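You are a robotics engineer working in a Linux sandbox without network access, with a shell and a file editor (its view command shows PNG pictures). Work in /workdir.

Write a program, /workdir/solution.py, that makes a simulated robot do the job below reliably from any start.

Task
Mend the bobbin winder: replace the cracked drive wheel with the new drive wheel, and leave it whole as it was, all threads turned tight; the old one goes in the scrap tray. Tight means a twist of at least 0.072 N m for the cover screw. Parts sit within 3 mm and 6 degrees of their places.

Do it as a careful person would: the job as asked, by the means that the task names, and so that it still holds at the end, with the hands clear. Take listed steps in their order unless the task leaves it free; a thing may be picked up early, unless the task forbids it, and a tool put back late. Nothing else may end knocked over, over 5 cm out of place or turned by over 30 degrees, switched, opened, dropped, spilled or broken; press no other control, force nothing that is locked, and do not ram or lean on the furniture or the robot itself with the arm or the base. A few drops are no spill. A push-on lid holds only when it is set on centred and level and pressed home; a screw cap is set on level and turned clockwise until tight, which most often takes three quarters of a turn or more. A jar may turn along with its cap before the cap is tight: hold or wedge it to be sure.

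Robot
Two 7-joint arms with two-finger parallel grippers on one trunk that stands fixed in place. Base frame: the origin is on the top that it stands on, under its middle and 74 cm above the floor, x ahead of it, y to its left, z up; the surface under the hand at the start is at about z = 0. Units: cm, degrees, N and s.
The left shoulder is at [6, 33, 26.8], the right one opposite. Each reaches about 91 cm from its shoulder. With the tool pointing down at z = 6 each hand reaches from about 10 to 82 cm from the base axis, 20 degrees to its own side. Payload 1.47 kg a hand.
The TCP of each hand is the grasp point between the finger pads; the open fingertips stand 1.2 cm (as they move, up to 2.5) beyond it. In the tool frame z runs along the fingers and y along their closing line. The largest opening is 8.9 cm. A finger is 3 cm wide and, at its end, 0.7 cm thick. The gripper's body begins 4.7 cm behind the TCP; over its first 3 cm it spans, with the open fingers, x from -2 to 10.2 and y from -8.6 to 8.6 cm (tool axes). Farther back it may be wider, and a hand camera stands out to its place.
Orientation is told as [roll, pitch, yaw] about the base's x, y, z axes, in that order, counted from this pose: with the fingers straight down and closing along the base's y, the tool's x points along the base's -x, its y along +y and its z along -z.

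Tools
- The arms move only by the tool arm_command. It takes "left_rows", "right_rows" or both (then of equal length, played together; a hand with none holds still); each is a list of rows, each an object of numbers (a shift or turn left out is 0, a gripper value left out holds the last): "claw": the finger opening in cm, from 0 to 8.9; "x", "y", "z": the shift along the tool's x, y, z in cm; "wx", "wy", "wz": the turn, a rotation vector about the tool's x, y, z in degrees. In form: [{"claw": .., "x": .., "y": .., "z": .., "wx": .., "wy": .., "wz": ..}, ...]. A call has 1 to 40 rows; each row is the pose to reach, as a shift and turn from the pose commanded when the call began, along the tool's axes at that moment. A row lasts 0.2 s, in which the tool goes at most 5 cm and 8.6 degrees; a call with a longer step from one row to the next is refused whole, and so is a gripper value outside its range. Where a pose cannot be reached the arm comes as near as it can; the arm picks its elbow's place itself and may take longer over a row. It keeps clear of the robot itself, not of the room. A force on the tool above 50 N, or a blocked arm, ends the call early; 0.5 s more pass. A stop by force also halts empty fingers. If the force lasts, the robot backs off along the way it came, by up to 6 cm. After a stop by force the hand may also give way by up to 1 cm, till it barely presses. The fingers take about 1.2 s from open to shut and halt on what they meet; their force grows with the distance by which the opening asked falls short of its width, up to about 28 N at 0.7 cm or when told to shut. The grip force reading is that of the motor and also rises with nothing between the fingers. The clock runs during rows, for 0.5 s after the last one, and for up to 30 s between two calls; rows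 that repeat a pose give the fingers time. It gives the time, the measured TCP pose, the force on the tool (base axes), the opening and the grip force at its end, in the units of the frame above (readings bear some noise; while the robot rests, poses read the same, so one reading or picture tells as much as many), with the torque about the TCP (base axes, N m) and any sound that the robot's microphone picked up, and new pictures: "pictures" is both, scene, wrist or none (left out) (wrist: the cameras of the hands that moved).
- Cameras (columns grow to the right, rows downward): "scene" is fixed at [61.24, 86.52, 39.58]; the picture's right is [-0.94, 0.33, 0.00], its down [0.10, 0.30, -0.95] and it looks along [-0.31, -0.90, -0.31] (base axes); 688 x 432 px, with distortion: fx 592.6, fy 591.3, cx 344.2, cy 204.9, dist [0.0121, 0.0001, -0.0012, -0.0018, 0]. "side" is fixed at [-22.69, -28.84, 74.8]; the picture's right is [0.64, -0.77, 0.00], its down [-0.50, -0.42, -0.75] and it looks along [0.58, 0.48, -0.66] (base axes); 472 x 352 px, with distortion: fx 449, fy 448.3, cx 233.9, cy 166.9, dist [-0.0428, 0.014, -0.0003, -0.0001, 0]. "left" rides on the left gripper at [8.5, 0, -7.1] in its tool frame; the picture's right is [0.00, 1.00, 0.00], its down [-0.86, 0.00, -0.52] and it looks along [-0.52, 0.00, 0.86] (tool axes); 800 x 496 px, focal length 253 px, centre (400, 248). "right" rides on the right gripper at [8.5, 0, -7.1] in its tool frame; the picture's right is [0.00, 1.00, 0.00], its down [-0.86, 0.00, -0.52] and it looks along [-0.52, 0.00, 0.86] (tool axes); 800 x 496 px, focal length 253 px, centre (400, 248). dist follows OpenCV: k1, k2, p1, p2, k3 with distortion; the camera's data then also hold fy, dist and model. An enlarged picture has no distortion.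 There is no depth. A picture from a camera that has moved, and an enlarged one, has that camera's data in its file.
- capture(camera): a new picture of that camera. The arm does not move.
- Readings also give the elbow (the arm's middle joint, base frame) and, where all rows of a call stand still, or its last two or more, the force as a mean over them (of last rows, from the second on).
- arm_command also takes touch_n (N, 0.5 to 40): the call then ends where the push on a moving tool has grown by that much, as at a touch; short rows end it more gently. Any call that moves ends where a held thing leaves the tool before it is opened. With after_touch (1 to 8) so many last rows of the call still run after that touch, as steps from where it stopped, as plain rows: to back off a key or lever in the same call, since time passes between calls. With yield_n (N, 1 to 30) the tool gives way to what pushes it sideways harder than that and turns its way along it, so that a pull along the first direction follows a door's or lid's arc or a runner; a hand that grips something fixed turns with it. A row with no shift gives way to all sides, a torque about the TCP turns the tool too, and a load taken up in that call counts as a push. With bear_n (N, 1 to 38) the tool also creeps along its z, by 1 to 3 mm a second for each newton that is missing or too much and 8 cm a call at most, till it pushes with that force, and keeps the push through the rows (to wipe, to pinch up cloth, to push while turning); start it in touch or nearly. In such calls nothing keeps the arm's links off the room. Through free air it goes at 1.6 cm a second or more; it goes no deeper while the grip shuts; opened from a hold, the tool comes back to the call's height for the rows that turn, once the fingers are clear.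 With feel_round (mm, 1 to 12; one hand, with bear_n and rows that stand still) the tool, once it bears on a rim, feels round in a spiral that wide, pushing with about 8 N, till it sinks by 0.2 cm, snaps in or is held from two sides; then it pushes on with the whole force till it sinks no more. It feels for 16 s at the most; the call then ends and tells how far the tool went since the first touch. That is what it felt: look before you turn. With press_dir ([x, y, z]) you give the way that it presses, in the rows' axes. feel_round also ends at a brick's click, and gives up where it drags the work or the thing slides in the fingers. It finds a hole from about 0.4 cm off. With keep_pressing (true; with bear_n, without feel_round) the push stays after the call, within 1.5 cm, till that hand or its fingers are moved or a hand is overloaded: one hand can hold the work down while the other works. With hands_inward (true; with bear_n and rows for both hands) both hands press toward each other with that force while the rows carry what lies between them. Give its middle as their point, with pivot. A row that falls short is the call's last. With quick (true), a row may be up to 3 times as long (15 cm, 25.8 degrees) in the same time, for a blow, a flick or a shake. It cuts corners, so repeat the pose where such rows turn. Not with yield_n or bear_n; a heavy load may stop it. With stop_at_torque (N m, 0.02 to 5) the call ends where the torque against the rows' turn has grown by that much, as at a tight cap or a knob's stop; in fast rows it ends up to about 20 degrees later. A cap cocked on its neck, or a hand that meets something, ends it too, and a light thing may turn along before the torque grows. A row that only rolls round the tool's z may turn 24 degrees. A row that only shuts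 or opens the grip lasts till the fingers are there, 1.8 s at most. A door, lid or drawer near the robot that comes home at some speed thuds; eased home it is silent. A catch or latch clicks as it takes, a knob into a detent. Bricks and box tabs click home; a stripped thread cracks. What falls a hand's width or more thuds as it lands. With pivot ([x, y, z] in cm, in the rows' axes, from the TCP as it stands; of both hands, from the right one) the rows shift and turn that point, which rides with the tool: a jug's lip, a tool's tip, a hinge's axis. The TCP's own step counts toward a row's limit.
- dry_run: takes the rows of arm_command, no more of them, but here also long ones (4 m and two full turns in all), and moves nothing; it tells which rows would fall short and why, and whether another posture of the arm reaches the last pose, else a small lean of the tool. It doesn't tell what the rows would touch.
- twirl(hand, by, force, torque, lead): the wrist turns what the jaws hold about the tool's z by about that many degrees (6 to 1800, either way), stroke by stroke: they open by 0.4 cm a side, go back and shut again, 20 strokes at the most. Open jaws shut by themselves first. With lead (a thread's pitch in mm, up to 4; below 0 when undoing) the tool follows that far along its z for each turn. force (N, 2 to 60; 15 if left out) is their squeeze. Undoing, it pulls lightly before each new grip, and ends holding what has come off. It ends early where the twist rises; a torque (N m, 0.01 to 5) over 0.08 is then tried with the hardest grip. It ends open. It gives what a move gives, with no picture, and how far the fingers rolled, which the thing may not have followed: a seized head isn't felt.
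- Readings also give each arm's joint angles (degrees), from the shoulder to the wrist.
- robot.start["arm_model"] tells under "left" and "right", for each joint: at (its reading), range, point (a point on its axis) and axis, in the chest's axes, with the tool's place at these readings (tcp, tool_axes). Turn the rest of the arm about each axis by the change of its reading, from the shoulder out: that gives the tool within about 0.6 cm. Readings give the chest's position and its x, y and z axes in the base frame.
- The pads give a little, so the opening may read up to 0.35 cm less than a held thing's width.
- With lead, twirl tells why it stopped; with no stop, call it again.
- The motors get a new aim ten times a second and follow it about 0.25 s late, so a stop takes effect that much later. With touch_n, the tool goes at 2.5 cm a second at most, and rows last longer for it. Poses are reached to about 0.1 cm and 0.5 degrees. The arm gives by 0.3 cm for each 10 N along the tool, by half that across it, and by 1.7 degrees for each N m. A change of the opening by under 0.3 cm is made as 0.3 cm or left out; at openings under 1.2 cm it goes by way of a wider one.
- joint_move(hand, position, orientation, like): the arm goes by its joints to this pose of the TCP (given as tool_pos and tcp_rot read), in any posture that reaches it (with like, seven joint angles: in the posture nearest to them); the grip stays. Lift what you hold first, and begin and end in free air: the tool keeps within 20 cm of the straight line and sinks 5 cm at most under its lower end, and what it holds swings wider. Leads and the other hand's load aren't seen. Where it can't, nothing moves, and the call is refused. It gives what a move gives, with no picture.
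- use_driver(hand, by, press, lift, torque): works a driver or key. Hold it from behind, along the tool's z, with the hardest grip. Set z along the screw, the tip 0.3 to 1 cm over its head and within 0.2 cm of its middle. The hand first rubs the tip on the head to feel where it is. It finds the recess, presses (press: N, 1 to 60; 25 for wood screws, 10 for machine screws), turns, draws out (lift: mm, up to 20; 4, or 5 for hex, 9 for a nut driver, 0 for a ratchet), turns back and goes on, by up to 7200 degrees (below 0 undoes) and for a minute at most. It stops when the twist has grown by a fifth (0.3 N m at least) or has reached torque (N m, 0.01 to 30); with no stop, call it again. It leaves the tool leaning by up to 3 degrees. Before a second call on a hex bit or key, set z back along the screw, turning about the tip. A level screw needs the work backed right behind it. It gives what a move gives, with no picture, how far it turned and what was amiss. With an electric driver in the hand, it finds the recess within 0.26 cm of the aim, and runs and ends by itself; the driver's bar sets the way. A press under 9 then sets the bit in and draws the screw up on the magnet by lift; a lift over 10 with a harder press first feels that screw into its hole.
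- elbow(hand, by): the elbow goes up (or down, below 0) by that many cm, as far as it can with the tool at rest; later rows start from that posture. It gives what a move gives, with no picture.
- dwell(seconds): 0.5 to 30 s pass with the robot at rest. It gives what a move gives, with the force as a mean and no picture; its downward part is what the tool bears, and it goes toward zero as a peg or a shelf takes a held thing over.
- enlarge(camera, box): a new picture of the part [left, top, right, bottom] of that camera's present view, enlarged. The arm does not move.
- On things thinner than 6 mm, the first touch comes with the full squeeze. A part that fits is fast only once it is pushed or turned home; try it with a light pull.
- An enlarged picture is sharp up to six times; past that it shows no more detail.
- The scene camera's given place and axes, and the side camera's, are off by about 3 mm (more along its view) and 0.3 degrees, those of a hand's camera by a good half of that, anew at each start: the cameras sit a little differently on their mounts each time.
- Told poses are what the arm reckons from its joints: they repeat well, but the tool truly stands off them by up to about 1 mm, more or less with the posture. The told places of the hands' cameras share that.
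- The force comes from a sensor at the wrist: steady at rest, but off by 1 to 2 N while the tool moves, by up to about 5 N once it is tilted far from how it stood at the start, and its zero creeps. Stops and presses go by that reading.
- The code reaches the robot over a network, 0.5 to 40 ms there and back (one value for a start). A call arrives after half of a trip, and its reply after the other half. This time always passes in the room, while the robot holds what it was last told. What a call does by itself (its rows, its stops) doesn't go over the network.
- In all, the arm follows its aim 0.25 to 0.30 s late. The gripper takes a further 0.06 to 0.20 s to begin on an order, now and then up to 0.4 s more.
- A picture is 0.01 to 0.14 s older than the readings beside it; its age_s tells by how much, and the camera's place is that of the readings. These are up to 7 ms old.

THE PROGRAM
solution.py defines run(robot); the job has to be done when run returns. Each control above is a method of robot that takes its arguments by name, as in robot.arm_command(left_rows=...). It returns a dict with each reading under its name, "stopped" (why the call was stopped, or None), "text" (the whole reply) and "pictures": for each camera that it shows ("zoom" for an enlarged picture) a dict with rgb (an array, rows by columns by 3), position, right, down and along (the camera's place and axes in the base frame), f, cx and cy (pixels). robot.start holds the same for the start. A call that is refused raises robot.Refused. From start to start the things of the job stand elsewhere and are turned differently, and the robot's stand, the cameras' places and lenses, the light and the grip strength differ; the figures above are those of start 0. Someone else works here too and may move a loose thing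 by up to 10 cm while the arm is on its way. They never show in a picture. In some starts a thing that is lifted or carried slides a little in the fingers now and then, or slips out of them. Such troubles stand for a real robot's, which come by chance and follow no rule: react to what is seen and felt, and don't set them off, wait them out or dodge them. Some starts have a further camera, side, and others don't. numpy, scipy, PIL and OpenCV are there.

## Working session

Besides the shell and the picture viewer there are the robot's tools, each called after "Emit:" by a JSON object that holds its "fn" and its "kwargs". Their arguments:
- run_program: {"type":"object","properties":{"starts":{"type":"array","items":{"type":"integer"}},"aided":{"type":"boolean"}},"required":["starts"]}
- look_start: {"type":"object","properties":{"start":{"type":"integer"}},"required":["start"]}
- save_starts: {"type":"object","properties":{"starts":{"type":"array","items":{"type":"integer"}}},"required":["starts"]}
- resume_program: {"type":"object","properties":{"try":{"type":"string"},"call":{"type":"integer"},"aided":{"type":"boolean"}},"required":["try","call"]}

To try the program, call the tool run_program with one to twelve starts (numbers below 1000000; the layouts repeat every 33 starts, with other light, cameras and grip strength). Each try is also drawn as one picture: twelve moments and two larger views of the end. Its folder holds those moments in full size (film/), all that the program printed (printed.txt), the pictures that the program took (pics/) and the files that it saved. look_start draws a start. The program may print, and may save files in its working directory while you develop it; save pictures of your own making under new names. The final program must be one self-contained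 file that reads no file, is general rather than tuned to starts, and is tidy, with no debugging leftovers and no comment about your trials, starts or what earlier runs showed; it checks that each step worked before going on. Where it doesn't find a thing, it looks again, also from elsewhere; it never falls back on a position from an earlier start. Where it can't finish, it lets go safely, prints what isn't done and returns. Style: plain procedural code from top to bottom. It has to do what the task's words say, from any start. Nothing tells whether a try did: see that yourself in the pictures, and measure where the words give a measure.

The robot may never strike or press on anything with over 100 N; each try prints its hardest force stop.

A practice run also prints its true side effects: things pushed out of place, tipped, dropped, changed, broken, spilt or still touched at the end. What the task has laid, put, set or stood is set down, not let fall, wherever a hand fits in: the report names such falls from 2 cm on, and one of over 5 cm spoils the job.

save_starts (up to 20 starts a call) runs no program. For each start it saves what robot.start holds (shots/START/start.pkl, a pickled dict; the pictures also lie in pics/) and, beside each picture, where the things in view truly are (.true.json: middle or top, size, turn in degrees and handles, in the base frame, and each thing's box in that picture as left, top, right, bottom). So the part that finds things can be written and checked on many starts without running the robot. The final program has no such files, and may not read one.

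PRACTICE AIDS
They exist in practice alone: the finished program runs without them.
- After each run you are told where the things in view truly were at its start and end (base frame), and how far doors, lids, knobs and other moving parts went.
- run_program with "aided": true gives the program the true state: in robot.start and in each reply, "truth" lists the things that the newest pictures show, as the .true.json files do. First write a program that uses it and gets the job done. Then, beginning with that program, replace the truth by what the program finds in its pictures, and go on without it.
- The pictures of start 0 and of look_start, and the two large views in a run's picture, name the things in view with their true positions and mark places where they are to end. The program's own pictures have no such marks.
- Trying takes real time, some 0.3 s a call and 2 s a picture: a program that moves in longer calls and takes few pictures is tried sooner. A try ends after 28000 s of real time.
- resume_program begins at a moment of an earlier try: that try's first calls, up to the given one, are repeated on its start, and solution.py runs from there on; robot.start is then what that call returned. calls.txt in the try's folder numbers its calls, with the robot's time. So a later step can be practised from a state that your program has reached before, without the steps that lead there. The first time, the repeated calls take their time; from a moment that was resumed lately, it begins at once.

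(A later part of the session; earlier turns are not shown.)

```bash
cd /workdir && cat src/p3.py && cat dev.py && cat ed.py
```

```text
# ---------------------------------------------------------------- room for the hands

def hand_points(opening):
    """Points all over the fingers, and points all over the rest of a hand, in the tool frame."""
    def fill(*boxes):
        lines = [[np.linspace(a, b, int((b - a) / 1.5) + 2) for a, b in box] for box in boxes]
        return np.vstack([np.stack(np.meshgrid(*axes), -1).reshape(-1, 3) for axes in lines])
    y = opening / 2
    return (fill([(-1.5, 1.5), (-y - 0.9, y + 0.9), (-1, fingertip(opening))],
                 [(-2, 2), (-y - 3.5, y + 3.5), (-4.7, -2)]),
            fill([(-2.5, 2.5), (-7, 7), (-7.7, -4.7)], [(2, 10.2), (-3, 3), (-9, -4.7)],
                 [(-5.5, 5.5), (-5.5, 5.5), (-9.4, -8)], [(-5.5, 5.5), (-5.5, 5.5), (-25, -24)]))


def room(points, but=()):
    """How far each point is from the things on the table, the named ones left out."""
    least = np.full(points.shape[:-1], 99.0)
    for name in where:
        if name in BULK and name not in but and name != in_hand():
            at, axes = pose_of(name)
            local = (points - at) @ axes
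            for middle, half, height in BULK[name]:
                over = local[..., 2] - height
                if name == 'leaflet':
                    over = np.maximum(over, 0.5 * local[..., 2] - 0.866 * local[..., 1])
                least = np.minimum(least, np.maximum(box_distance(local, middle, half), over))
    return least


def carried(points, poses):
    return np.array([at + points @ axes.T for at, axes in poses])


def has_room(pose, opening, working_on):
    """Whether a hand fits at this pose; its fingers may come close to what they work on."""
    tips, body = (carried(points, [pose]) for points in hand_points(opening))
    near = [name for name in family(working_on) if name != 'body']
    return room(tips, near).min() > 0.3 and min(room(body).min(), body[..., 2].min()) > 0.8


def free_spots(radius):
    """Empty places on the table for a thing of this radius, the handiest first."""
    spindle = pose_of('winder')[0]
    places = grid(spindle, 44, 1.0)
    green = plan(views, 'table', places)
    for name in where:
        if where[name][0] == 'table' and name in GRIP:
            green[np.linalg.norm(places - pose_of(name)[0], axis=-1) < 4] = 1
    margin = np.minimum(cv2.distanceTransform(np.uint8(green > 0.4), cv2.DIST_L2, 5), room(places)) - radius
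    out = np.linalg.norm(places - BASE['right'], axis=-1)
    cost = (np.linalg.norm(places - spindle, axis=-1) + 3 * np.maximum(7 - margin, 0)
            + 3 * np.maximum(np.abs(out - 40) - 13, 0) + 3 * np.maximum(24 - np.linalg.norm(places, axis=-1), 0)
            + 3 * np.maximum(30 - np.linalg.norm(places - BASE['left'], axis=-1), 0))
    spots = []
    for k in np.argsort(cost, axis=None):
        spot = places.reshape(-1, 3)[k]
        if margin.flat[k] > 2.5 and all(span(spot, other) > 6 for other in spots):
            spots.append(spot)
            if len(spots) == 4:
                break
    return spots


# ---------------------------------------------------------------- moving the hands

def call(control, **arguments):
    now.update(getattr(now['robot'], control)(**arguments))


def force(hand='right'):
    return np.array(now[hand + '_ft_force'], float)


def steps(start, poses, shift=4.8, swing=8.4):
    """The poses, with more between them so that no step is too long."""
    out = []
    for at, axes in poses:
        line, w = at - start[0], rotvec(start[1].T @ axes)
        n = int(np.ceil(max(1, np.linalg.norm(line) / shift, np.linalg.norm(w) / swing)))
        out += [(start[0] + line * k / n, start[1] @ turn(w * k / n)) for k in range(1, n + 1)]
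        start = at, axes
    return out


def as_rows(hand, poses, claw=None):
    rows, w = [], ZERO
    for pose in poses:
        shift, axes = compose(inverse(aim[hand]), pose)
        short = rotvec(axes)
        w = min(short, short - 360 * unit(short + 1e-12), key=lambda v: np.linalg.norm(v - w))
        rows.append(dict(zip(('x', 'y', 'z', 'wx', 'wy', 'wz'), np.round(np.r_[shift, w], 4).tolist())))
        if claw is not None:
            rows[-1]['claw'] = float(claw)
    return rows


def reachable(*legs):
    """Whether the arms can follow these legs one after another; each is a hand and its poses."""
    stages = [dict(aim)]
    for hand, poses in legs:
        stages += [{**stages[-1], hand: pose} for pose in poses]
    rows = {hand + '_rows': as_rows(hand, [stage[hand] for stage in stages[1:]]) for hand, _ in legs}
    try:
        return 'every row is in reach' in now['robot'].dry_run(**rows)['text']
    except now['robot'].Refused:
        return False


def play(hand, poses, claw=None, **options):
    """Move a hand through the poses. Returns why it was stopped, if it was."""
    for k in range(0, len(poses), 40):
        part = poses[k:k + 40]
        call('arm_command', **{hand + '_rows': as_rows(hand, part, claw)}, **options)
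        stopped = now['stopped']
        if not stopped and 'bear_n' not in options and np.linalg.norm(tool_pose(hand)[0] - part[-1][0]) > 1.6:
            stopped = 'the arm fell short'
        follow_aim(hand, part, stopped, 'bear_n' in options)
        name = in_hand()
        if name and hand == 'right' and (now['right_width'] < GRIP[name][0] - 0.7 or 'left the tool' in str(stopped)):
            attach(name, 'table', (at_height(tool_pose()[0], 0), LEVEL))
            raise Mishap(f'the {name} slipped out of the fingers')
        if stopped:
            return stopped
    return None


def follow_aim(hand, poses, stopped, pressed):
    """Keep track of the commanded pose, from which the next rows will count."""
    at, axes = tool_pose(hand)
    if stopped:
        line = steps(aim[hand], poses, 0.05, 0.5)
        poses = [min(line, key=lambda p: np.linalg.norm(p[0] - at) + 4 * np.linalg.norm(p[1] - axes))]
    off, twist = at - poses[-1][0], rotvec(poses[-1][1].T @ axes)
    if pressed:
        share = 1.0
    elif np.linalg.norm(force(hand)) > 2.5 and not stopped:
        share = 0.0
    elif np.linalg.norm(off) > 0.25 or np.linalg.norm(twist) > 1.2:
        share = 1.0
    else:
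        share = 0.0 if stopped else 0.25
    aim[hand] = poses[-1][0] + share * off, poses[-1][1] @ turn(share * twist)


def move(pose, hand='right', shift=4.8, **options):
    """Move a hand along a straight line."""
    return play(hand, steps(aim[hand], [pose], shift), **options)


def set_claw(opening, hand='right'):
    play(hand, [aim[hand]], opening)


def roll_at(hand, at, yaw):
    """The wrist's roll: 0 when the camera faces away from the arm's base."""
    return wrap(yaw - heading(at - BASE[hand]) - 180)


def present_roll(hand):
    joint = now[hand + '_joint angles'][6] * (1 if hand == 'left' else -1)
    return joint + wrap(roll_at(hand, aim[hand][0], yaw_of(aim[hand][1])) - joint)


def route(hand, goal, then=()):
    """A way to the goal, round the arm's base and just high enough to clear everything.

    Gives None where the arm could not follow that way, and then these further poses.
    """
    def polar(at, axes):
        return np.r_[heading(at - BASE[hand]), span(at, BASE[hand]), roll_at(hand, at, yaw_of(axes)),
                     rotvec(spin(-yaw_of(axes)) @ axes @ DOWN)]
    first, last = polar(*aim[hand]), polar(*goal)
    first[2] = present_roll(hand)
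    knots = [first, last]
    if abs(last[2] - first[2]) > 30 or span(aim[hand][0], goal[0]) > 12:
        knots[1:1] = [np.r_[knot[0], 24, knot[2:]] for knot in knots if knot[1] < 22]
    arc = [first]
    for a, b in zip(knots, knots[1:]):
        d = b - a
        n = max(1, np.hypot(np.radians(d[0]) * max(a[1], b[1]), d[1]) / 5.5,
                np.hypot(d[0] + d[2], np.linalg.norm(d[3:])) / 20)
        arc += list(np.linspace(a, b, int(np.ceil(n)) + 1)[1:])
    arc = [(BASE[hand] + spin(v[0])[:, 0] * v[1], spin(v[0] + v[2] + 180) @ turn(v[3:]) @ DOWN) for v in arc]
    points = np.vstack(hand_points(now[hand + '_width']))
    if hand == 'right' and in_hand():
        at, axes = tool_pose()
        points = np.vstack([points, (outlines([in_hand()], at)[0][::3] - at) @ axes, where[in_hand()][1]])
    ends = aim[hand][0][2], goal[0][2]
    for lowest in np.arange(min(ends), max(*ends, 44) + 1):
        way = [raised(pose, z) for pose, z in zip(arc, np.linspace(*np.maximum(ends, lowest), len(arc)))]
        if room(carried(points, steps(way[0], way, 2.5, 20))).min() > (2.0 if len(way) > 2 else 0.8):
            rise, descent = [way[0]] * 2 * bool(lowest > ends[0]), [way[-1], goal] * bool(lowest > ends[1])
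            way = rise + way[1:] + descent
            return way if reachable((hand, way + list(then))) else None
    return None


def travel(goals, hand='right', claw=None):
    """Take a hand through free air to the first of these poses that it can reach."""
    for goal in goals:
        way = route(hand, goal)
        if way:
            stopped = play(hand, steps(aim[hand], way, 6, 21), claw, quick=True)
            if stopped:
                raise Mishap(f'the {hand} hand was stopped on its way: {stopped}')
            if now[hand + '_elbow'][2] < 46 and goal[0][2] > 7:
                call('elbow', hand=hand, by=30)
            return goal
    raise Mishap(f'the {hand} hand cannot get there')


def stances(at, leans=(0,), yaws=range(0, 360, 20)):
    """Pairs of yaw and lean for the right hand at a place, the easiest first."""
    def effort(stance):
        roll = roll_at('right', at, stance[0])
        return abs(roll) + 0.6 * abs(roll - present_roll('right')) + 25 * abs(stance[1])
    return sorted(((yaw, lean) for yaw in yaws for lean in leans if abs(roll_at('right', at, yaw)) < 165), key=effort)


def pick(options, complaint):
    """The first of the options; after each mishap in this step, the next one, as far as they go."""
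    first = list(itertools.islice(options, now['mishaps'] + 1))
    if not first:
        raise Mishap(complaint)
    return first[-1]


def choose(options, goal, opening, working_on, rise):
    """An option whose goal has room for the right hand and can be reached from above."""
    poses = ((option, goal(*option)) for option in options)
    return pick((option for option, pose in poses
                 if has_room(pose, opening, working_on) and route('right', raised(pose, rise), [pose])),
                f'the hand cannot get at the {working_on}')




# ================================================================ development layer
import pickle as _pk, time as _time, traceback as _tb
np.set_printoptions(precision=2, suppress=True, linewidth=220)
_log = open('log.txt', 'w'); _n = [0]; _calls = [0]
def L(*a):
    print('%6.1f #%d' % (now.get('time_s', 0), _calls[0]), *a, file=_log); _log.flush()
def _truth(names=None):
    return [(t['name'][-9:], t.get('centre'), t['yaw'], t.get('tilt')) for t in now.get('truth') or [] if 'centre' in t and (not names or any(n in t['name'] for n in names))]
_call = call
def call(control, **a):
    _call(control, **a); _calls[0] += 1
    if control == 'arm_command':
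        h = 'left' if 'left_rows' in a else 'right'
        extra = [l for l in now['text'].split('\n') if not l.startswith(('left', 'right', 'chest', 'time', 'stopped', 'taken'))]
        L('   ', h[0], len(a[h + '_rows']), {k: v for k, v in a.items() if 'rows' not in k and k != 'press_dir'} or '', now[h + '_tool_pos'], now[h + '_tcp_rot'], 'F', now[h + '_ft_force'], 'T', now[h + '_wrist_torque'][2], 'w', now[h + '_width'], 'el', round(now[h + '_elbow'][2]), 'J7', round(now[h + '_joint angles'][6]),
          ('held', pose_of(in_hand())[0]) if in_hand() else '', (now['stopped'] or '').replace('the force on the tool changed by as much as was asked; the commanded', 'TOUCH#').split('#')[0][:150], extra or '')
    elif control == 'elbow': L('    elbow', now[a['hand'] + '_elbow'])
_follow = follow_aim
def follow_aim(hand, poses, stopped, pressed):
    at, axes = tool_pose(hand); _follow(hand, poses, stopped, pressed)
    if not stopped and (np.linalg.norm(at - poses[-1][0]) > .15 and np.linalg.norm(force(hand)) < 2.5): L('        OFF', at - poses[-1][0], rotvec(poses[-1][1].T @ axes))
_reach = reachable
class _Robot:
    def __init__(s, r): s.r = r; s.last = ''
    def __getattr__(s, k): return getattr(s.r, k)
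    def dry_run(s, **a):
        try: out = s.r.dry_run(**a); s.last = out['text']; return out
        except s.r.Refused as e: s.last = 'REFUSED ' + str(e); raise
def reachable(*legs):
    ok = _reach(*legs); _calls[0] += 1
    if not ok:
        t = ' '.join(now['robot'].last.split()); t = t[t.find('('):][:90] if '(' in t else t[:150]
        L('      unreachable', [(h[0], len(p)) for h, p in legs], legs[0][1][-1][0], round(yaw_of(legs[0][1][-1][1])), t)
    return ok
def _store(p, tag):
    if 'id' not in p:
        _n[0] += 1; p['id'] = '%03d_%s' % (_n[0], tag.replace(' ', '_'))
        q = {k: v for k, v in p.items() if k not in ('tone', 'colours', 'rgb')}
        q.update(png=cv2.imencode('.png', p['rgb'])[1], where=dict(where), mount=mount.copy(), state={k: v for k, v in now.items() if k.startswith(('right', 'left'))}, truth=now.get('truth'))
        _pk.dump(q, open(p['id'] + '.pkl', 'wb'))
    return p['id']
_fit = fit
def fit(pictures, slacks, *a, **k):
    ids = [_store(p, list(slacks)[0]) for p in pictures]
    c, s = _fit(pictures, slacks, *a, **k)
    L('  fit', ids[-1], *(a or ''), {n: round(float(v), 2) for n, v in s.items()}, *[(n, v[:6 if np.abs(v[3:]).max() > .01 else 3]) for n, v in c.items() if np.abs(v).max() > .02])
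    _pk.dump((slacks, c), open(ids[-1] + '.fit%d' % (slacks[list(slacks)[0]][2] > .5), 'wb'))
    return c, s
_search = search
def search(pictures, name, *a, **k):
    ids = [_store(p, 'wide') for p in pictures]; s, pose = _search(pictures, name, *a, **k)
    L('  search', name, ids[-1], round(s, 2), pose[0], round(heading(pose[1][:, 0]))); return s, pose
_measure = measure
def measure(name, **k):
    ok = _measure(name, **k)
    L('  measured', name, ok, pose_of(name)[0], round(heading(pose_of(name)[1][:, 0]), 1), [round(float(where[s][1][2]), 2) for s in SCREWS], _truth(['cover', 'collar', 'bobbin', 'wheel'] if name == 'winder' else [name.split()[-1]])); return ok
_stp = screws_to_posts
def screws_to_posts():
    tips, ways, q = _stp(); L('  POSTS', *ways, q, [t[3] for t in _truth(['cover screw'])]); return tips, ways, q
_bs = best_shift
def best_shift(picture, name, *a):
    _store(picture, name); return _bs(picture, name, *a)
_attempt = attempt
_marks = []
def attempt(*step):
    L('STEP', step[0], step[1].__name__, step[2:]); _marks.append(round(now['time_s']))
    if STOP_AT and len(_marks) > STOP_AT: raise Mishap('(dev stop)')
    _pk.dump(dict(where=dict(where), mount=mount.copy(), aim=dict(aim), step=len(_marks) - 1), open('step%02d.state' % (len(_marks) - 1), 'wb'))
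    return _attempt(*step)
_recover = recover
def recover():
    L('MISHAP', _tb.format_exc().splitlines()[-1])
    now['robot'].capture(camera='scene'); _calls[0] += 1
    now['truth'] = now['robot'].capture(camera='right').get('truth'); _calls[0] += 1
    L('   truth', _truth()); print('  t', now['time_s'], 'step', len(_marks) - 1); _recover()
_run = run
def run(robot):
    t0 = _time.process_time()
    try: _run(_Robot(robot))
    except Exception: L(_tb.format_exc()); print(_tb.format_exc()[-500:])
    L('END', _marks); print('t', now['time_s'], 'cpu', round(_time.process_time() - t0))
STOP_AT = 0
def resume(folder, step):
    global STEPS
    import glob
    st = _pk.load(open('/workdir/runs/%s/step%02d.state' % (folder, step), 'rb'))
    where.update({k.replace('pins', 'body'): v for k, v in st['where'].items()}); mount[:] = st['mount']; aim.update(st['aim']); mount_slack[:] = 0
    for f in sorted(glob.glob('/workdir/runs/%s/00[1-5]_wide.pkl' % folder)):
        p = _pk.load(open(f, 'rb')); p['rgb'] = cv2.imdecode(p['png'], 1); views.append(p)
    _marks.extend([0] * step); STEPS = STEPS[step:]
def sub(f,*pairs):
    s=open(f).read()
    for a,b in zip(pairs[::2],pairs[1::2]):
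        assert s.count(a)==1,(f,s.count(a),a)
        s=s.replace(a,b)
    open(f,'w').write(s)
def func(f,name,new):
    import re
    s=open(f).read(); i=s.index('\ndef '+name+'(')+1
    m=re.search(r'\n\n\n(?=\S)|\n\n\n\Z',s[i:]); j=i+m.start() if m else len(s)
    open(f,'w').write(s[:i]+new.strip('\n')+s[j:] if new else s[:i]+s[j+3:])
```

```bash
cd /workdir && cat src/p2.py && cat st.sh lg.sh && cat exp5.py && cat runs/031_start2/printed.txt; cat runs/031_start2/log.txt | cut -c1-220 | head -60; ls runs | tail -20
```

```text
# ---------------------------------------------------------------- finding things by colour

def camera(picture, change=0):
    """The camera of a picture; the right one is corrected by what is known of its mount."""
    offset = (mount + change) * (picture['hand'] == 'right')
    u, _, vt = np.linalg.svd(np.column_stack([picture['right'], picture['down'], picture['along']]))
    axes = u @ vt
    return dict(eye=picture['position'] + axes @ offset[:3], axes=axes @ turn(offset[3:]), f=picture['f'],
                middle=np.array([picture['cx'], picture['cy']]) - 0.5, size=picture['rgb'].shape[1::-1])


def project(cam, points):
    d = (points - cam['eye']) @ cam['axes']
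    return cam['middle'] + cam['f'] * d[..., :2] / np.maximum(d[..., 2:], 1e-3)


def sample(image, pixels, border=cv2.BORDER_REPLICATE):
    flat = np.clip(pixels, -9, 9999).astype(np.float32).reshape(len(pixels), -1, 2)
    values = cv2.remap(image, flat, None, cv2.INTER_LINEAR, borderMode=border)
    return values.reshape(pixels.shape[:-1] + image.shape[2:])


def colours(picture):
    """How much each pixel is of each named colour, judged against the green of the table."""
    if 'colours' not in picture:
        r, g, b = np.log(cv2.GaussianBlur(picture['rgb'].astype(np.float32), (0, 0), 0.8) + 3).transpose(2, 0, 1)
        u, v = r - g, b - g
        counts, us, vs = np.histogram2d(u[g > 3.5], v[g > 3.5], 40, [[-0.44, -0.04]] * 2)
        counts = cv2.GaussianBlur(counts, (0, 0), 1.5)
        peaks = (counts == cv2.dilate(counts, np.ones((7, 7)))) * counts
        i, j = np.unravel_index((peaks * us[:-1, None] ** 4 * vs[:-1] ** 2).argmax(), counts.shape)
        u, v = u - np.float32(us[i] + 0.005), v - np.float32(vs[j] + 0.005)
        off = np.hypot(u, v)
        light = g - (np.median(g[off < 0.04]) if (off < 0.04).any() else np.median(g))

        def above(x, limit, soft):
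            return np.clip((x - limit) / soft + 0.5, 0, 1)
        picture['colours'] = {
            'table': above(-off, -0.085, 0.06),
            'dark': above(-light, 0.45, 0.4) * above(-u, -0.4, 0.1),
            'cream': above(-np.hypot(u - 0.2, v - 0.04), -0.1, 0.06) * above(light, -0.1, 0.3),
            'grey': above(-np.hypot(u - 0.12, v - 0.17), -0.11, 0.06),
            'red': above(u, 0.5, 0.2) * above(v, -0.16, 0.1),
            'wood': above(u, 0.34, 0.1) * above(-v, 0.05, 0.08) * above(v, -0.65, 0.2),
            'yellow': above(-v, 0.35, 0.2) * above(-u, -0.5, 0.1),
            'blue': above(v - u, 0.45, 0.2)}
    return picture['colours']


def grid(middle, reach, step):
    """Places on the table within a square around the middle."""
    line = np.arange(-round(reach / step), round(reach / step) + 1) * step
    x, y = np.meshgrid(middle[0] + line, middle[1] + line, indexing='ij')
    return np.dstack([x, y, 0 * x])


def plan(pictures, kind, places):
    """How much each place shows a colour in any of the pictures, or with 'not', in none."""
    found = np.max([sample(colours(picture)[kind.split()[-1]], project(camera(picture), places), cv2.BORDER_CONSTANT)
                    for picture in pictures], axis=0)
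    return 1 - found if kind.startswith('not') else found


def box_distance(local, middle, half):
    d = np.abs(local[..., :2] - middle) - half
    return np.linalg.norm(np.maximum(d, 0), axis=-1) + np.minimum(d.max(-1), 0)


def search(pictures, name, middle, reach, floor=0.0):
    """The best match of a thing's colour patches near the middle, as (score, pose)."""
    size = max(np.hypot(*np.abs(mid) + half) + far for _, _, mid, half, _, far in SIGNS[name])
    step = float(np.clip(size / 26, 0.2, 1.0))
    places, stamp = grid(middle, reach + size, step), grid(ROUND, size, step)
    maps = [plan(pictures, kind, places + (floor + z) * UP) for kind, z, *_ in SIGNS[name]]
    near = np.hypot(places[..., 0] - middle[0], places[..., 1] - middle[1]) < reach
    best = -1.0, None
    for yaw in HEADINGS.get(name, [0]):
        score = near.astype(np.float32)
        for found, (_, _, mid, half, inner, outer) in zip(maps, SIGNS[name]):
            d = box_distance(stamp @ spin(yaw), mid, half)
            patch = np.clip(np.minimum(d - inner, outer - d) / step + 0.5, 0, 1).astype(np.float32)
            score *= cv2.filter2D(found, -1, patch / patch.sum())
        k = np.unravel_index(score.argmax(), score.shape)
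        if score[k] > best[0]:
            best = float(score[k]), (places[k] + floor * UP, spin(yaw))
    return best


# ---------------------------------------------------------------- measuring things by their edges

def outline(solid, eye):
    """Points on a solid's edges, with the edges' directions."""
    points, along = [np.zeros((0, 3))], [np.zeros((0, 3))]
    for r, z, n in solid.get('rings', ()):
        a = np.linspace(0, 2 * np.pi, n, endpoint=False)
        points.append(np.c_[r * np.cos(a), r * np.sin(a), np.full(n, z)])
        along.append(np.c_[-np.sin(a), np.cos(a), np.zeros(n)])
    ex, ey, _ = (eye - solid['at']) @ solid['axes']
    for r, z0, z1, n in solid.get('sides', ()):
        for side in (-1, 1):
            a = np.arctan2(ey, ex) + side * np.arccos(r / max(r, np.hypot(ex, ey)))
            points.append(np.c_[np.full(n, r * np.cos(a)), np.full(n, r * np.sin(a)), np.linspace(z0, z1, n)])
            along.append(np.tile(UP, (n, 1)))
    if solid.get('edges'):
        (x0, y0, z0), (x1, y1, z1) = solid['low'], solid['high']
        corners = [(x0, y0), (x1, y0), (x1, y1), (x0, y1)]
        for i, corner in enumerate(corners):
            for a, b, n in (((*corners[i - 1], z1), (*corner, z1), 30 if i % 2 else 24),
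                            ((*corners[i - 1], z0), (*corner, z0), 14), ((*corner, z0), (*corner, z1), 5)):
                points.append(np.linspace(a, b, n + 2)[1:-1])
                along.append(np.tile(unit(np.subtract(b, a)), (n, 1)))
    return solid['at'] + np.vstack(points) @ solid['axes'].T, np.vstack(along) @ solid['axes'].T


def outlines(names, eye, changes=()):
    """The edge points of these things, with their directions and the name of the thing for each."""
    parts = [(*outline(solid, eye), name)
             for name in names if name in SHAPE for solid in SHAPE[name](*pose_of(name, changes))]
    points, along, owners = zip(*parts)
    return np.vstack(points), np.vstack(along), np.repeat(owners, [len(part) for part in points])


def inside(solid, points):
    q = (points - solid['at']) @ solid['axes']
    if 'profile' in solid:
        r, z = solid['profile'].T
        return np.hypot(q[..., 0], q[..., 1]) < np.interp(q[..., 2], z, r, 0, 0) - 0.004
    return np.all((q > solid['low'] + 0.004) & (q < solid['high'] - 0.004), axis=-1)


def visible(solids, points, cam):
    depths = np.r_[np.arange(0.03, 1, 0.04), np.arange(1, 4, 0.08), np.arange(4, 18, 0.25)]
    rays = points[:, None] + unit(cam['eye'] - points)[:, None] * depths[:, None]
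    pixels = project(cam, points)
    clear = np.all((pixels > 4) & (pixels < np.array(cam['size']) - 5), axis=1)
    for solid in solids:
        clear[clear] = ~inside(solid, rays[clear]).any(1)
    return clear


def tone(picture):
    """The smoothed picture, with its dark parts brought up. Also notes how grainy it is."""
    if 'tone' not in picture:
        smooth = cv2.GaussianBlur(np.sqrt(picture['rgb'].astype(np.float32) / 255 + 0.01), (0, 0), 0.9)
        picture['tone'] = smooth
        picture['grain'] = float(np.median(np.linalg.norm(smooth[2::5, ::5] - smooth[:-2:5, ::5], axis=-1)) / 2)
    return picture['tone']


def nearest_edges(picture, pixels, tangents, reach):
    """For each pixel, how far across its edge the picture has one, and how clear that one is."""
    normals = tangents @ [[0, 1], [-1, 0]]
    d = np.arange(-reach - 1, reach + 1.01, 0.5)
    line = pixels[:, None, None] + d[:, None, None] * normals[:, None, None]
    values = sample(tone(picture), line + np.array([[-2], [0], [2]]) * tangents[:, None, None]).mean(2)
    d, slope = d[3:-3], np.linalg.norm(values[:, 4:] - values[:, :-4], axis=-1) / 2
    before, here, after = slope[:, :-2], slope[:, 1:-1], slope[:, 2:]
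    peak = (here >= before) & (here > after)
    k = np.arange(len(pixels)), np.argmax(peak * np.sqrt(here) * np.exp(-0.8 * (d / reach) ** 2), axis=1)
    shift = 0.25 * (after[k] - before[k]) / (np.abs(2 * here[k] - before[k] - after[k]) + 1e-9)
    clearness = peak[k] * np.clip((here[k] - picture['grain']) / 0.016, 0, 1) ** 2
    return d[k[1]] + np.clip(shift, -0.25, 0.25), clearness, normals


def motions(name, points, owners, cam, changes):
    """How the edge points move, as the camera sees them, with each of a thing's six freedoms."""
    if name == 'mount':
        origin, frame, share = cam['eye'], cam['axes'], -1
    else:
        origin, frame = pose_of(name, changes)[0], pose_of(where[name][0], changes)[1]
        share = np.isin(owners, family(name))[:, None]
    return ([share * axis + 0 * points for axis in frame.T]
            + [share * np.cross(np.radians(axis), points - origin) for axis in frame.T])


def fit(pictures, slacks, start=ZERO, reaches=(0.35, 0.2, 0.12, 0.07, 0.04)):
    """Adjust the poses of things until their edges lie on those of the pictures.

    slacks tells for each thing how far it may be off in shift and turn; start is a first shift for
    the first of them. Returns the changes, and for each thing the share of its edges that was found.
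    """
    names = [name for name in slacks if name != 'mount']
    prior = (np.concatenate(list(slacks.values())) + 1e-4) ** -2
    x = np.r_[start, np.zeros(len(prior) - 3)]
    changes = dict(zip(slacks, x.reshape(-1, 6)))
    for reach in reaches:
        solids = [solid for name in where if name in SHAPE for solid in SHAPE[name](*pose_of(name, changes))]
        rows = []
        for picture in pictures:
            cam = camera(picture, changes.get('mount', 0))
            points, along, owners = outlines(names, cam['eye'], changes)
            clear = visible(solids + picture['fingers'], points, cam)
            if clear.sum() < 10:
                return changes, dict.fromkeys(names + ['all'], 0.0)
            points, along, owners = points[clear], along[clear], owners[clear]
            pixels = project(cam, points)
            tangents = unit(project(cam, points + 0.01 * along) - pixels + 1e-9)
            window = max(3, round(reach * cam['f'] / np.linalg.norm(points.mean(0) - cam['eye'])))
            gap, weight, normals = nearest_edges(picture, pixels, tangents, window)
            moves = np.array([move for name in slacks for move in motions(name, points, owners, cam, changes)])
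            slopes = ((project(cam, points + 1e-3 * moves) - pixels) * normals).sum(-1).T / 1e-3
            rows.append((slopes, gap, weight, owners))
        slopes, gaps, weights, owners = map(np.concatenate, zip(*rows))
        step = 0 * x
        for scale in np.geomspace(window, max(0.8, window / 5), 6):
            w = weights / (1 + ((gaps - slopes @ step) / scale) ** 2) ** 2 / (4 * scale ** 2)
            step = np.linalg.solve(slopes.T @ (slopes * w[:, None]) + np.diag(prior), slopes.T @ (w * gaps) - prior * x)
        x += step
    found = (weights > 0.03) & (np.abs(gaps - slopes @ step) < 1.5)
    shares = {name: found[owners == name].sum() / max(12, np.sum(owners == name)) for name in names}
    return changes, dict(shares, all=found.sum() / max(40, len(found)))


def best_shift(picture, name, shifts, changes=()):
    """The shift that lays a small thing's edges best on the picture's, and by what factor it stands out."""
    cam = camera(picture)
    points, along, _ = outlines([name], cam['eye'], changes)
    clear = visible(SHAPE[name](*pose_of(name, changes)), points, cam)
    if clear.sum() < 10:
        raise Mishap(f'the {name} is out of sight')
    points, along = points[clear], along[clear]
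    across = unit(project(cam, points + 0.01 * along) - project(cam, points)) @ [[0, 1], [-1, 0]]
    pixels = project(cam, points + shifts[:, None])
    slopes = np.linalg.norm(sample(tone(picture), pixels + across) - sample(tone(picture), pixels - across), axis=-1)
    scores = np.sqrt(slopes).mean(1)
    return shifts[scores.argmax()], scores.max() / np.median(scores)


def adopt(changes):
    for name, change in changes.items():
        if name == 'mount':
            mount[:] += change
        else:
            support, at, axes = where[name]
            where[name] = support, at + change[:3], turn(change[3:]) @ axes


#!/bin/bash
# compact: time call rows opts F T w held
./lg.sh $1 $2 $3 300 | sed -E 's/^ *([0-9.]+) (#[0-9]+) r ([0-9]+) (Q|\{[^}]*\})? ?\[[^]]*\] \[[^ ]* [^ ]* ([^]]*)\] F (\[[^]]*\]) T ([^ ]*) w ([^ ]*) el [^ ]* J7 [^ ]* (\(held \((\[[^]]*\])\)\))?/\1 \2 \3 \4 y\5 F\6 T\7 w\8 \9/; s/\(held \(//; s/\)\)//; s/stopped in row//; s/quick: True //; s/stop_at_torque/sat/; s/touch_n: /t/' | cut -c1-${4:-130}
#!/bin/bash
# lg.sh run_start from_time to_time [width]
awk -v a=$2 -v b=$3 '$1+0>=a && $1+0<=b' runs/$1/log.txt | grep -v ' OFF ' | sed -e "s/{'quick': True}/Q/; s/array//g; s/'//g; s/  */ /g; s/, / /g; s/\[ /[/g; s/first screw/s1/g; s/second screw/s2/g; s/(right hand): //" | cut -c1-${4:-190}
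def _load(f):
    p = _pk.load(open('/workdir/runs/' + f, 'rb')); where.update(p['where']); mount[:] = p['mount']; mount_slack[:] = 0
    for h in BASE: aim[h] = tool_pose(h)
def _see(tag, names):
    _store(close_up(names), tag); L('EXP', tag, _truth(['cover screw', 'wheel cover']))
def run(robot):
    now.update(robot.start, robot=_Robot(robot))
    _load('028_start2/019_driver.pkl'); now['twist at rest'] = 0
    aim['right'] = raised(aim['right'], -0.34)
    _see('pressed', ['second screw'])
    for dz in (0.3, 0.15, 0.15, 0.15, 0.15, 0.25):
        play('right', [raised(aim['right'], dz)]); _see('up', ['second screw'])
 241.6 #1 EXP pressed [('eel cover', [12.2, -15.5, 7.0], -50.0, 0), ('ver screw', [9.4, -12.2, 8.5], -35.0, 0), ('ver screw', [15.1, -18.9, 8.5], 27.0, 0)]
 242.4 #2     r 1  [9.46, -12.21, 21.04] [0.2, -0.2, 34.9] F [0.1, 1.0, 0.7] T 0.0 w 2.39 el 46 J7 -122 ('held', array([  9.44, -12.14,   8.86]))  
 242.4 #3 EXP up [('eel cover', [12.2, -15.5, 7.0], -50.0, 0), ('ver screw', [9.4, -12.2, 8.5], -34.0, 0), ('ver screw', [15.1, -18.9, 8.5], 27.0, 0)]
 243.2 #4     r 1  [9.44, -12.21, 21.09] [0.0, -0.2, 35.0] F [0.1, 0.5, -0.6] T 0.0 w 2.39 el 46 J7 -122 ('held', array([  9.44, -12.18,   8.91]))  
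 243.2 #5 EXP up [('eel cover', [12.2, -15.5, 7.0], -50.0, 0), ('ver screw', [9.4, -12.2, 8.5], -33.0, 0), ('ver screw', [15.1, -18.9, 8.5], 27.0, 0)]
 244.1 #6     r 1  [9.41, -12.2, 21.33] [0.0, -0.3, 35.0] F [0.3, 0.3, -0.5] T 0.0 w 2.39 el 46 J7 -122 ('held', array([  9.43, -12.15,   9.15]))  
 244.1 #7 EXP up [('eel cover', [12.2, -15.5, 7.0], -50.0, 0), ('ver screw', [9.4, -12.2, 8.5], -34.0, 0), ('ver screw', [15.1, -18.9, 8.5], 27.0, 0)]
 244.9 #8     r 1  [9.44, -12.21, 21.41] [0.0, -0.2, 34.9] F [0.1, 0.1, -0.5] T -0.01 w 2.39 el 46 J7 -122 ('held', array([  9.44, -12.18,   9.23]))  
 244.9 #9 EXP up [('eel cover', [12.2, -15.5, 7.0], -50.0, 0), ('ver screw', [9.4, -12.2, 8.5], -34.0, 0), ('ver screw', [15.1, -18.9, 8.5], 27.0, 0)]
 245.7 #10     r 1  [9.42, -12.19, 21.59] [0.0, -0.3, 35.0] F [0.4, 0.2, -0.4] T -0.01 w 2.39 el 46 J7 -122 ('held', array([  9.44, -12.14,   9.41]))  
 245.7 #11 EXP up [('eel cover', [12.2, -15.5, 7.0], -50.0, 0), ('ver screw', [9.4, -12.2, 8.5], -34.0, 0), ('ver screw', [15.1, -18.9, 8.5], 27.0, 0)]
 246.4 #12     r 1  [9.42, -12.23, 21.88] [0.0, -0.3, 35.0] F [0.3, 0.2, -0.5] T 0.0 w 2.39 el 46 J7 -122 ('held', array([  9.44, -12.18,   9.7 ]))  
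 246.4 #13 EXP up [('eel cover', [12.2, -15.5, 7.0], -50.0, 0), ('ver screw', [9.4, -12.2, 8.5], -34.0, 0), ('ver screw', [15.1, -18.9, 8.5], 27.0, 0)]
024_start14
024_start15
024_start2
024_start24
024_start27
024_start50
024_start8
025_start0
025_start2
025_start50
025_start8
026_start0
027_start0
028_start2
028_start5
028_start50
028_start8
029_start2
030_start8
031_start2
```

```bash
cd /workdir && grep -n STEP runs/028_start2/log.txt | head -20; ./st.sh 028_start2 130 260 150
```

```text
1:   0.0 #0 STEP None survey ()
16:  12.9 #11 STEP None calibrate ()
26:  25.9 #25 STEP bobbin park ()
42:  46.2 #44 STEP collar park ()
73:  90.5 #84 STEP driver undo ('first screw',)
113: 177.3 #129 STEP driver undo ('second screw',)
130.8 #113 14 Q y104.9 F[0.3 0.3 -0.7] T-0.01 w2.6 [15.12 -18.91 9.53] 
134.2 #114 14 Q y14.9 F[-0.3 0.1 6.4] T-0.01 w2.6 [15.16 -18.85 8.67] 
137.5 #115 14 Q y104.7 F[0.4 0.6 -0.5] T0.0 w2.6 [15.14 -18.9  9.56] 
140.9 #116 14 Q y14.7 F[0.1 0.4 6.2] T-0.01 w2.6 [15.13 -18.87 8.71] 
144.2 #117 14 Q y104.9 F[0.2 0.4 -0.5] T0.0 w2.6 [15.08 -18.95 9.52] 
147.6 #118 14 Q y14.8 F[-0.4 -0.7 6.2] T0.0 w2.6 [15.13 -18.86 8.75] 
151.0 #119 14 Q y104.9 F[-0.3 -0.1 -0.3] T-0.01 w2.6 [15.13 -18.98 9.61] 
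154.4 #120 14 Q y15.0 F[-0.4 -1.1 7.4] T-0.01 w2.6 [15.17 -18.88 8.81] 
157.8 #121 14 Q y105.2 F[0.3 -0.2 -0.4] T0.0 w2.6 [15.1  -18.93 9.67] 
161.1 #122 14 Q y14.9 F[0.6 -1.1 6.7] T-0.01 w2.6 [15.13 -18.88 8.87] 
164.5 #123 14 Q y105.0 F[0.1 0.2 -0.4] T0.0 w2.55 [15.04 -18.87 9.69] 
167.8 #124 14 Q y14.8 F[-0.2 -1.3 6.9] T0.0 w2.55 [15.1  -18.89 8.89] 
171.2 #125 14 Q y104.6 F[0.3 0.2 -0.5] T0.0 w2.55 [15.05 -18.93 9.74] 
174.6 #126 14 Q y15.3 F[-0.4 -0.8 6.4] T0.01 w2.52 [15.09 -18.9  8.89] 
175.3 #127 1  y15.4 F[0.4 0.1 -0.4] T0.0 w2.52 [15.08 -18.89 8.95] 
177.3 #128 7 {t6} y15.3 F[0.3 -0.1 -0.5] T-0.01 w2.52 [15.06 -18.9  12.54] 
 177.3 #129 fit 016_driver [0. 0. 0.] {driver: 0.89 all: 0.89} (driver ([0.02 0.05 -0.08 -0.11 0.15 0. ]
 177.3 #129 STEP driver undo (s2,)
179.8 #132 9 Q y-100.0 F[0.4 0.4 -0.5] T-0.01 w2.52 [9.43 -12.13 12.27] 
 179.8 #133 fit 017_winder [0. 0. 0.] {winder: 0.88 body: 0.82 old wheel: 0.0 cover: 0.82 s1: 0.73 s2: 0.83 all: 0.82} (winder ([0.03 -0.02 -0.  -0.  
 179.8 #133 measured winder True [12.26 -15.55 -0.02] -49.8 [9.27 8.79] [(in winder [14.2 -17.8 5.5] -50.0 0) (ive wheel [24.4 -4.5 1.1] -119.0 0) (ee
 180.9 #134 elbow [0.21 -53.81 47.22]
 180.9 #135 fit 018_driver [0. 0. 0.] {driver: 0.98 all: 0.98} (driver ([0.  0.02 -0.01 -0.18 -0.02 0. ]
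181.9 #137 1 Q y-99.8 F[0.5 0.1 -0.8] T0.0 w2.52 [9.41 -12.2  9.97] 
184.1 #140 8 Q y124.8 F[-0.1 0.2 -0.4] T0.0 w2.52 [9.37 -12.2  9.23] 
187.5 #141 14 Q y34.9 F[-0.1 -0.9 8.2] T-0.02 w2.52 [9.4  -12.09 8.52] 
190.9 #142 14 Q y124.9 F[-0.1 0.4 -0.2] T-0.01 w2.47 [9.35 -12.15 9.38] 
194.3 #143 14 Q y35.1 F[-0.5 0.5 6.6] T-0.02 w2.47 [9.39 -12.05 8.56] 
197.9 #144 14 Q y125.0 F[0.7 0.4 -0.2] T0.0 w2.44 [9.38 -12.21 9.32] 
201.2 #145 14 Q y35.0 F[-1.1 0.0 6.2] T-0.02 w2.44 [9.39 -12.09 8.62] 
204.6 #146 14 Q y125.1 F[-0.1 0.1 -0.3] T0.0 w2.44 [9.48 -12.21 9.48] 
207.9 #147 14 Q y35.0 F[0.0 -0.4 6.5] T-0.01 w2.44 [9.39 -12.09 8.67] 
211.3 #148 14 Q y125.1 F[-0.2 0.4 -0.2] T0.0 w2.44 [9.4  -12.24 9.53] 
214.7 #149 14 Q y34.7 F[-0.9 -1.6 7.0] T-0.01 w2.44 [9.39 -12.06 8.73] 
218.0 #150 14 Q y125.2 F[0.2 0.3 -0.3] T0.0 w2.39 [9.5  -12.16 9.59] 
221.4 #151 14 Q y34.8 F[0.3 -1.6 7.5] T-0.01 w2.39 [9.34 -12.11 8.75] 
224.7 #152 14 Q y125.1 F[0.4 0.2 -0.5] T0.0 w2.39 [9.42 -12.19 9.56] 
228.1 #153 14 Q y34.8 F[0.1 -1.4 6.9] T-0.01 w2.39 [9.37 -12.13 8.78] 
231.5 #154 14 Q y125.1 F[0.4 0.3 -0.4] T0.01 w2.39 [9.35 -12.13 9.62] 
234.8 #155 14 Q y34.7 F[-1.3 -0.4 6.1] T0.0 w2.39 [9.39 -12.08 8.81] 
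238.3 #156 14 Q y125.0 F[0.1 0.2 -0.2] T0.0 w2.39 [9.37 -12.2  9.7 ] 
241.6 #157 14 Q y34.9 F[0.0 -0.5 5.9] T0.0 w2.39 [9.42 -12.09 8.86] 
245.1 #158 14 Q y125.1 F[0.3 0.1 -0.4] T0.0 w2.39 [9.49 -12.21 9.7 ] 
248.5 #159 14 Q y35.0 F[0.1 0.5 -0.4] T0.0 w2.39 [9.42 -12.23 8.5 ] 
249.2 #160 1  y34.7 F[0.4 0.4 -0.3] T0.0 w2.39 [9.44 -12.22 8.61] 
251.2 #161 7 {t6} y34.7 F[0.3 0.4 -0.6] T0.0 w2.39 [9.4  -12.22 12.11] 
 251.2 #162 fit 019_driver [0. 0. 0.] {driver: 0.94 all: 0.94} (driver ([0.06 -0.04 -0.1  0.03 0.37 -0. ]
 251.2 #162 MISHAP <run_path>.Mishap: the s2 has not come out
 251.2 #164 truth [(in winder [14.2 -17.8 5.5] -50.0 0) (ive wheel [24.4 -4.5 1.1] -119.0 0) (eel cover [12.1 -15.6 7.0] -47.0 0) (bobbin [31.3 -14.5 
253.9 #165 2 {t10} y34.7 F[0.4 0.4 -0.4] T0.0 w2.39 [9.41 -12.3  17.2 ] 
256.2 #169 8 Q y-80.1 F[0.2 0.5 -0.3] T0.0 w2.39 [9.45 -12.18 12.29] 
 256.2 #170 fit 020_winder [0. 0. 0.] {winder: 0.81 body: 0.3 old wheel: 0.0 cover: 0.94 s1: 0.71 s2: 0.4 all: 0.7} (winder ([-0.01 0.01 -0.  -0.  0. 
 256.2 #170 measured winder True [12.25 -15.54 -0.02] -48.2 [9.36 8.73] [(in winder [14.2 -17.8 5.5] -50.0 0) (ive wheel [24.4 -4.5 1.1] -119.0 0) (ee
 257.3 #171 elbow [-3.8 -52.61 46.98]
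 257.3 #172 fit 021_driver [0. 0. 0.] {driver: 0.96 all: 0.96} (driver ([0.04 0.04 0.01 -0.07 0.09 0. ]
258.2 #174 1 Q y-79.9 F[0.0 0.0 0.0] T0.0 w2.39 [9.32 -12.28 9.94] 
```

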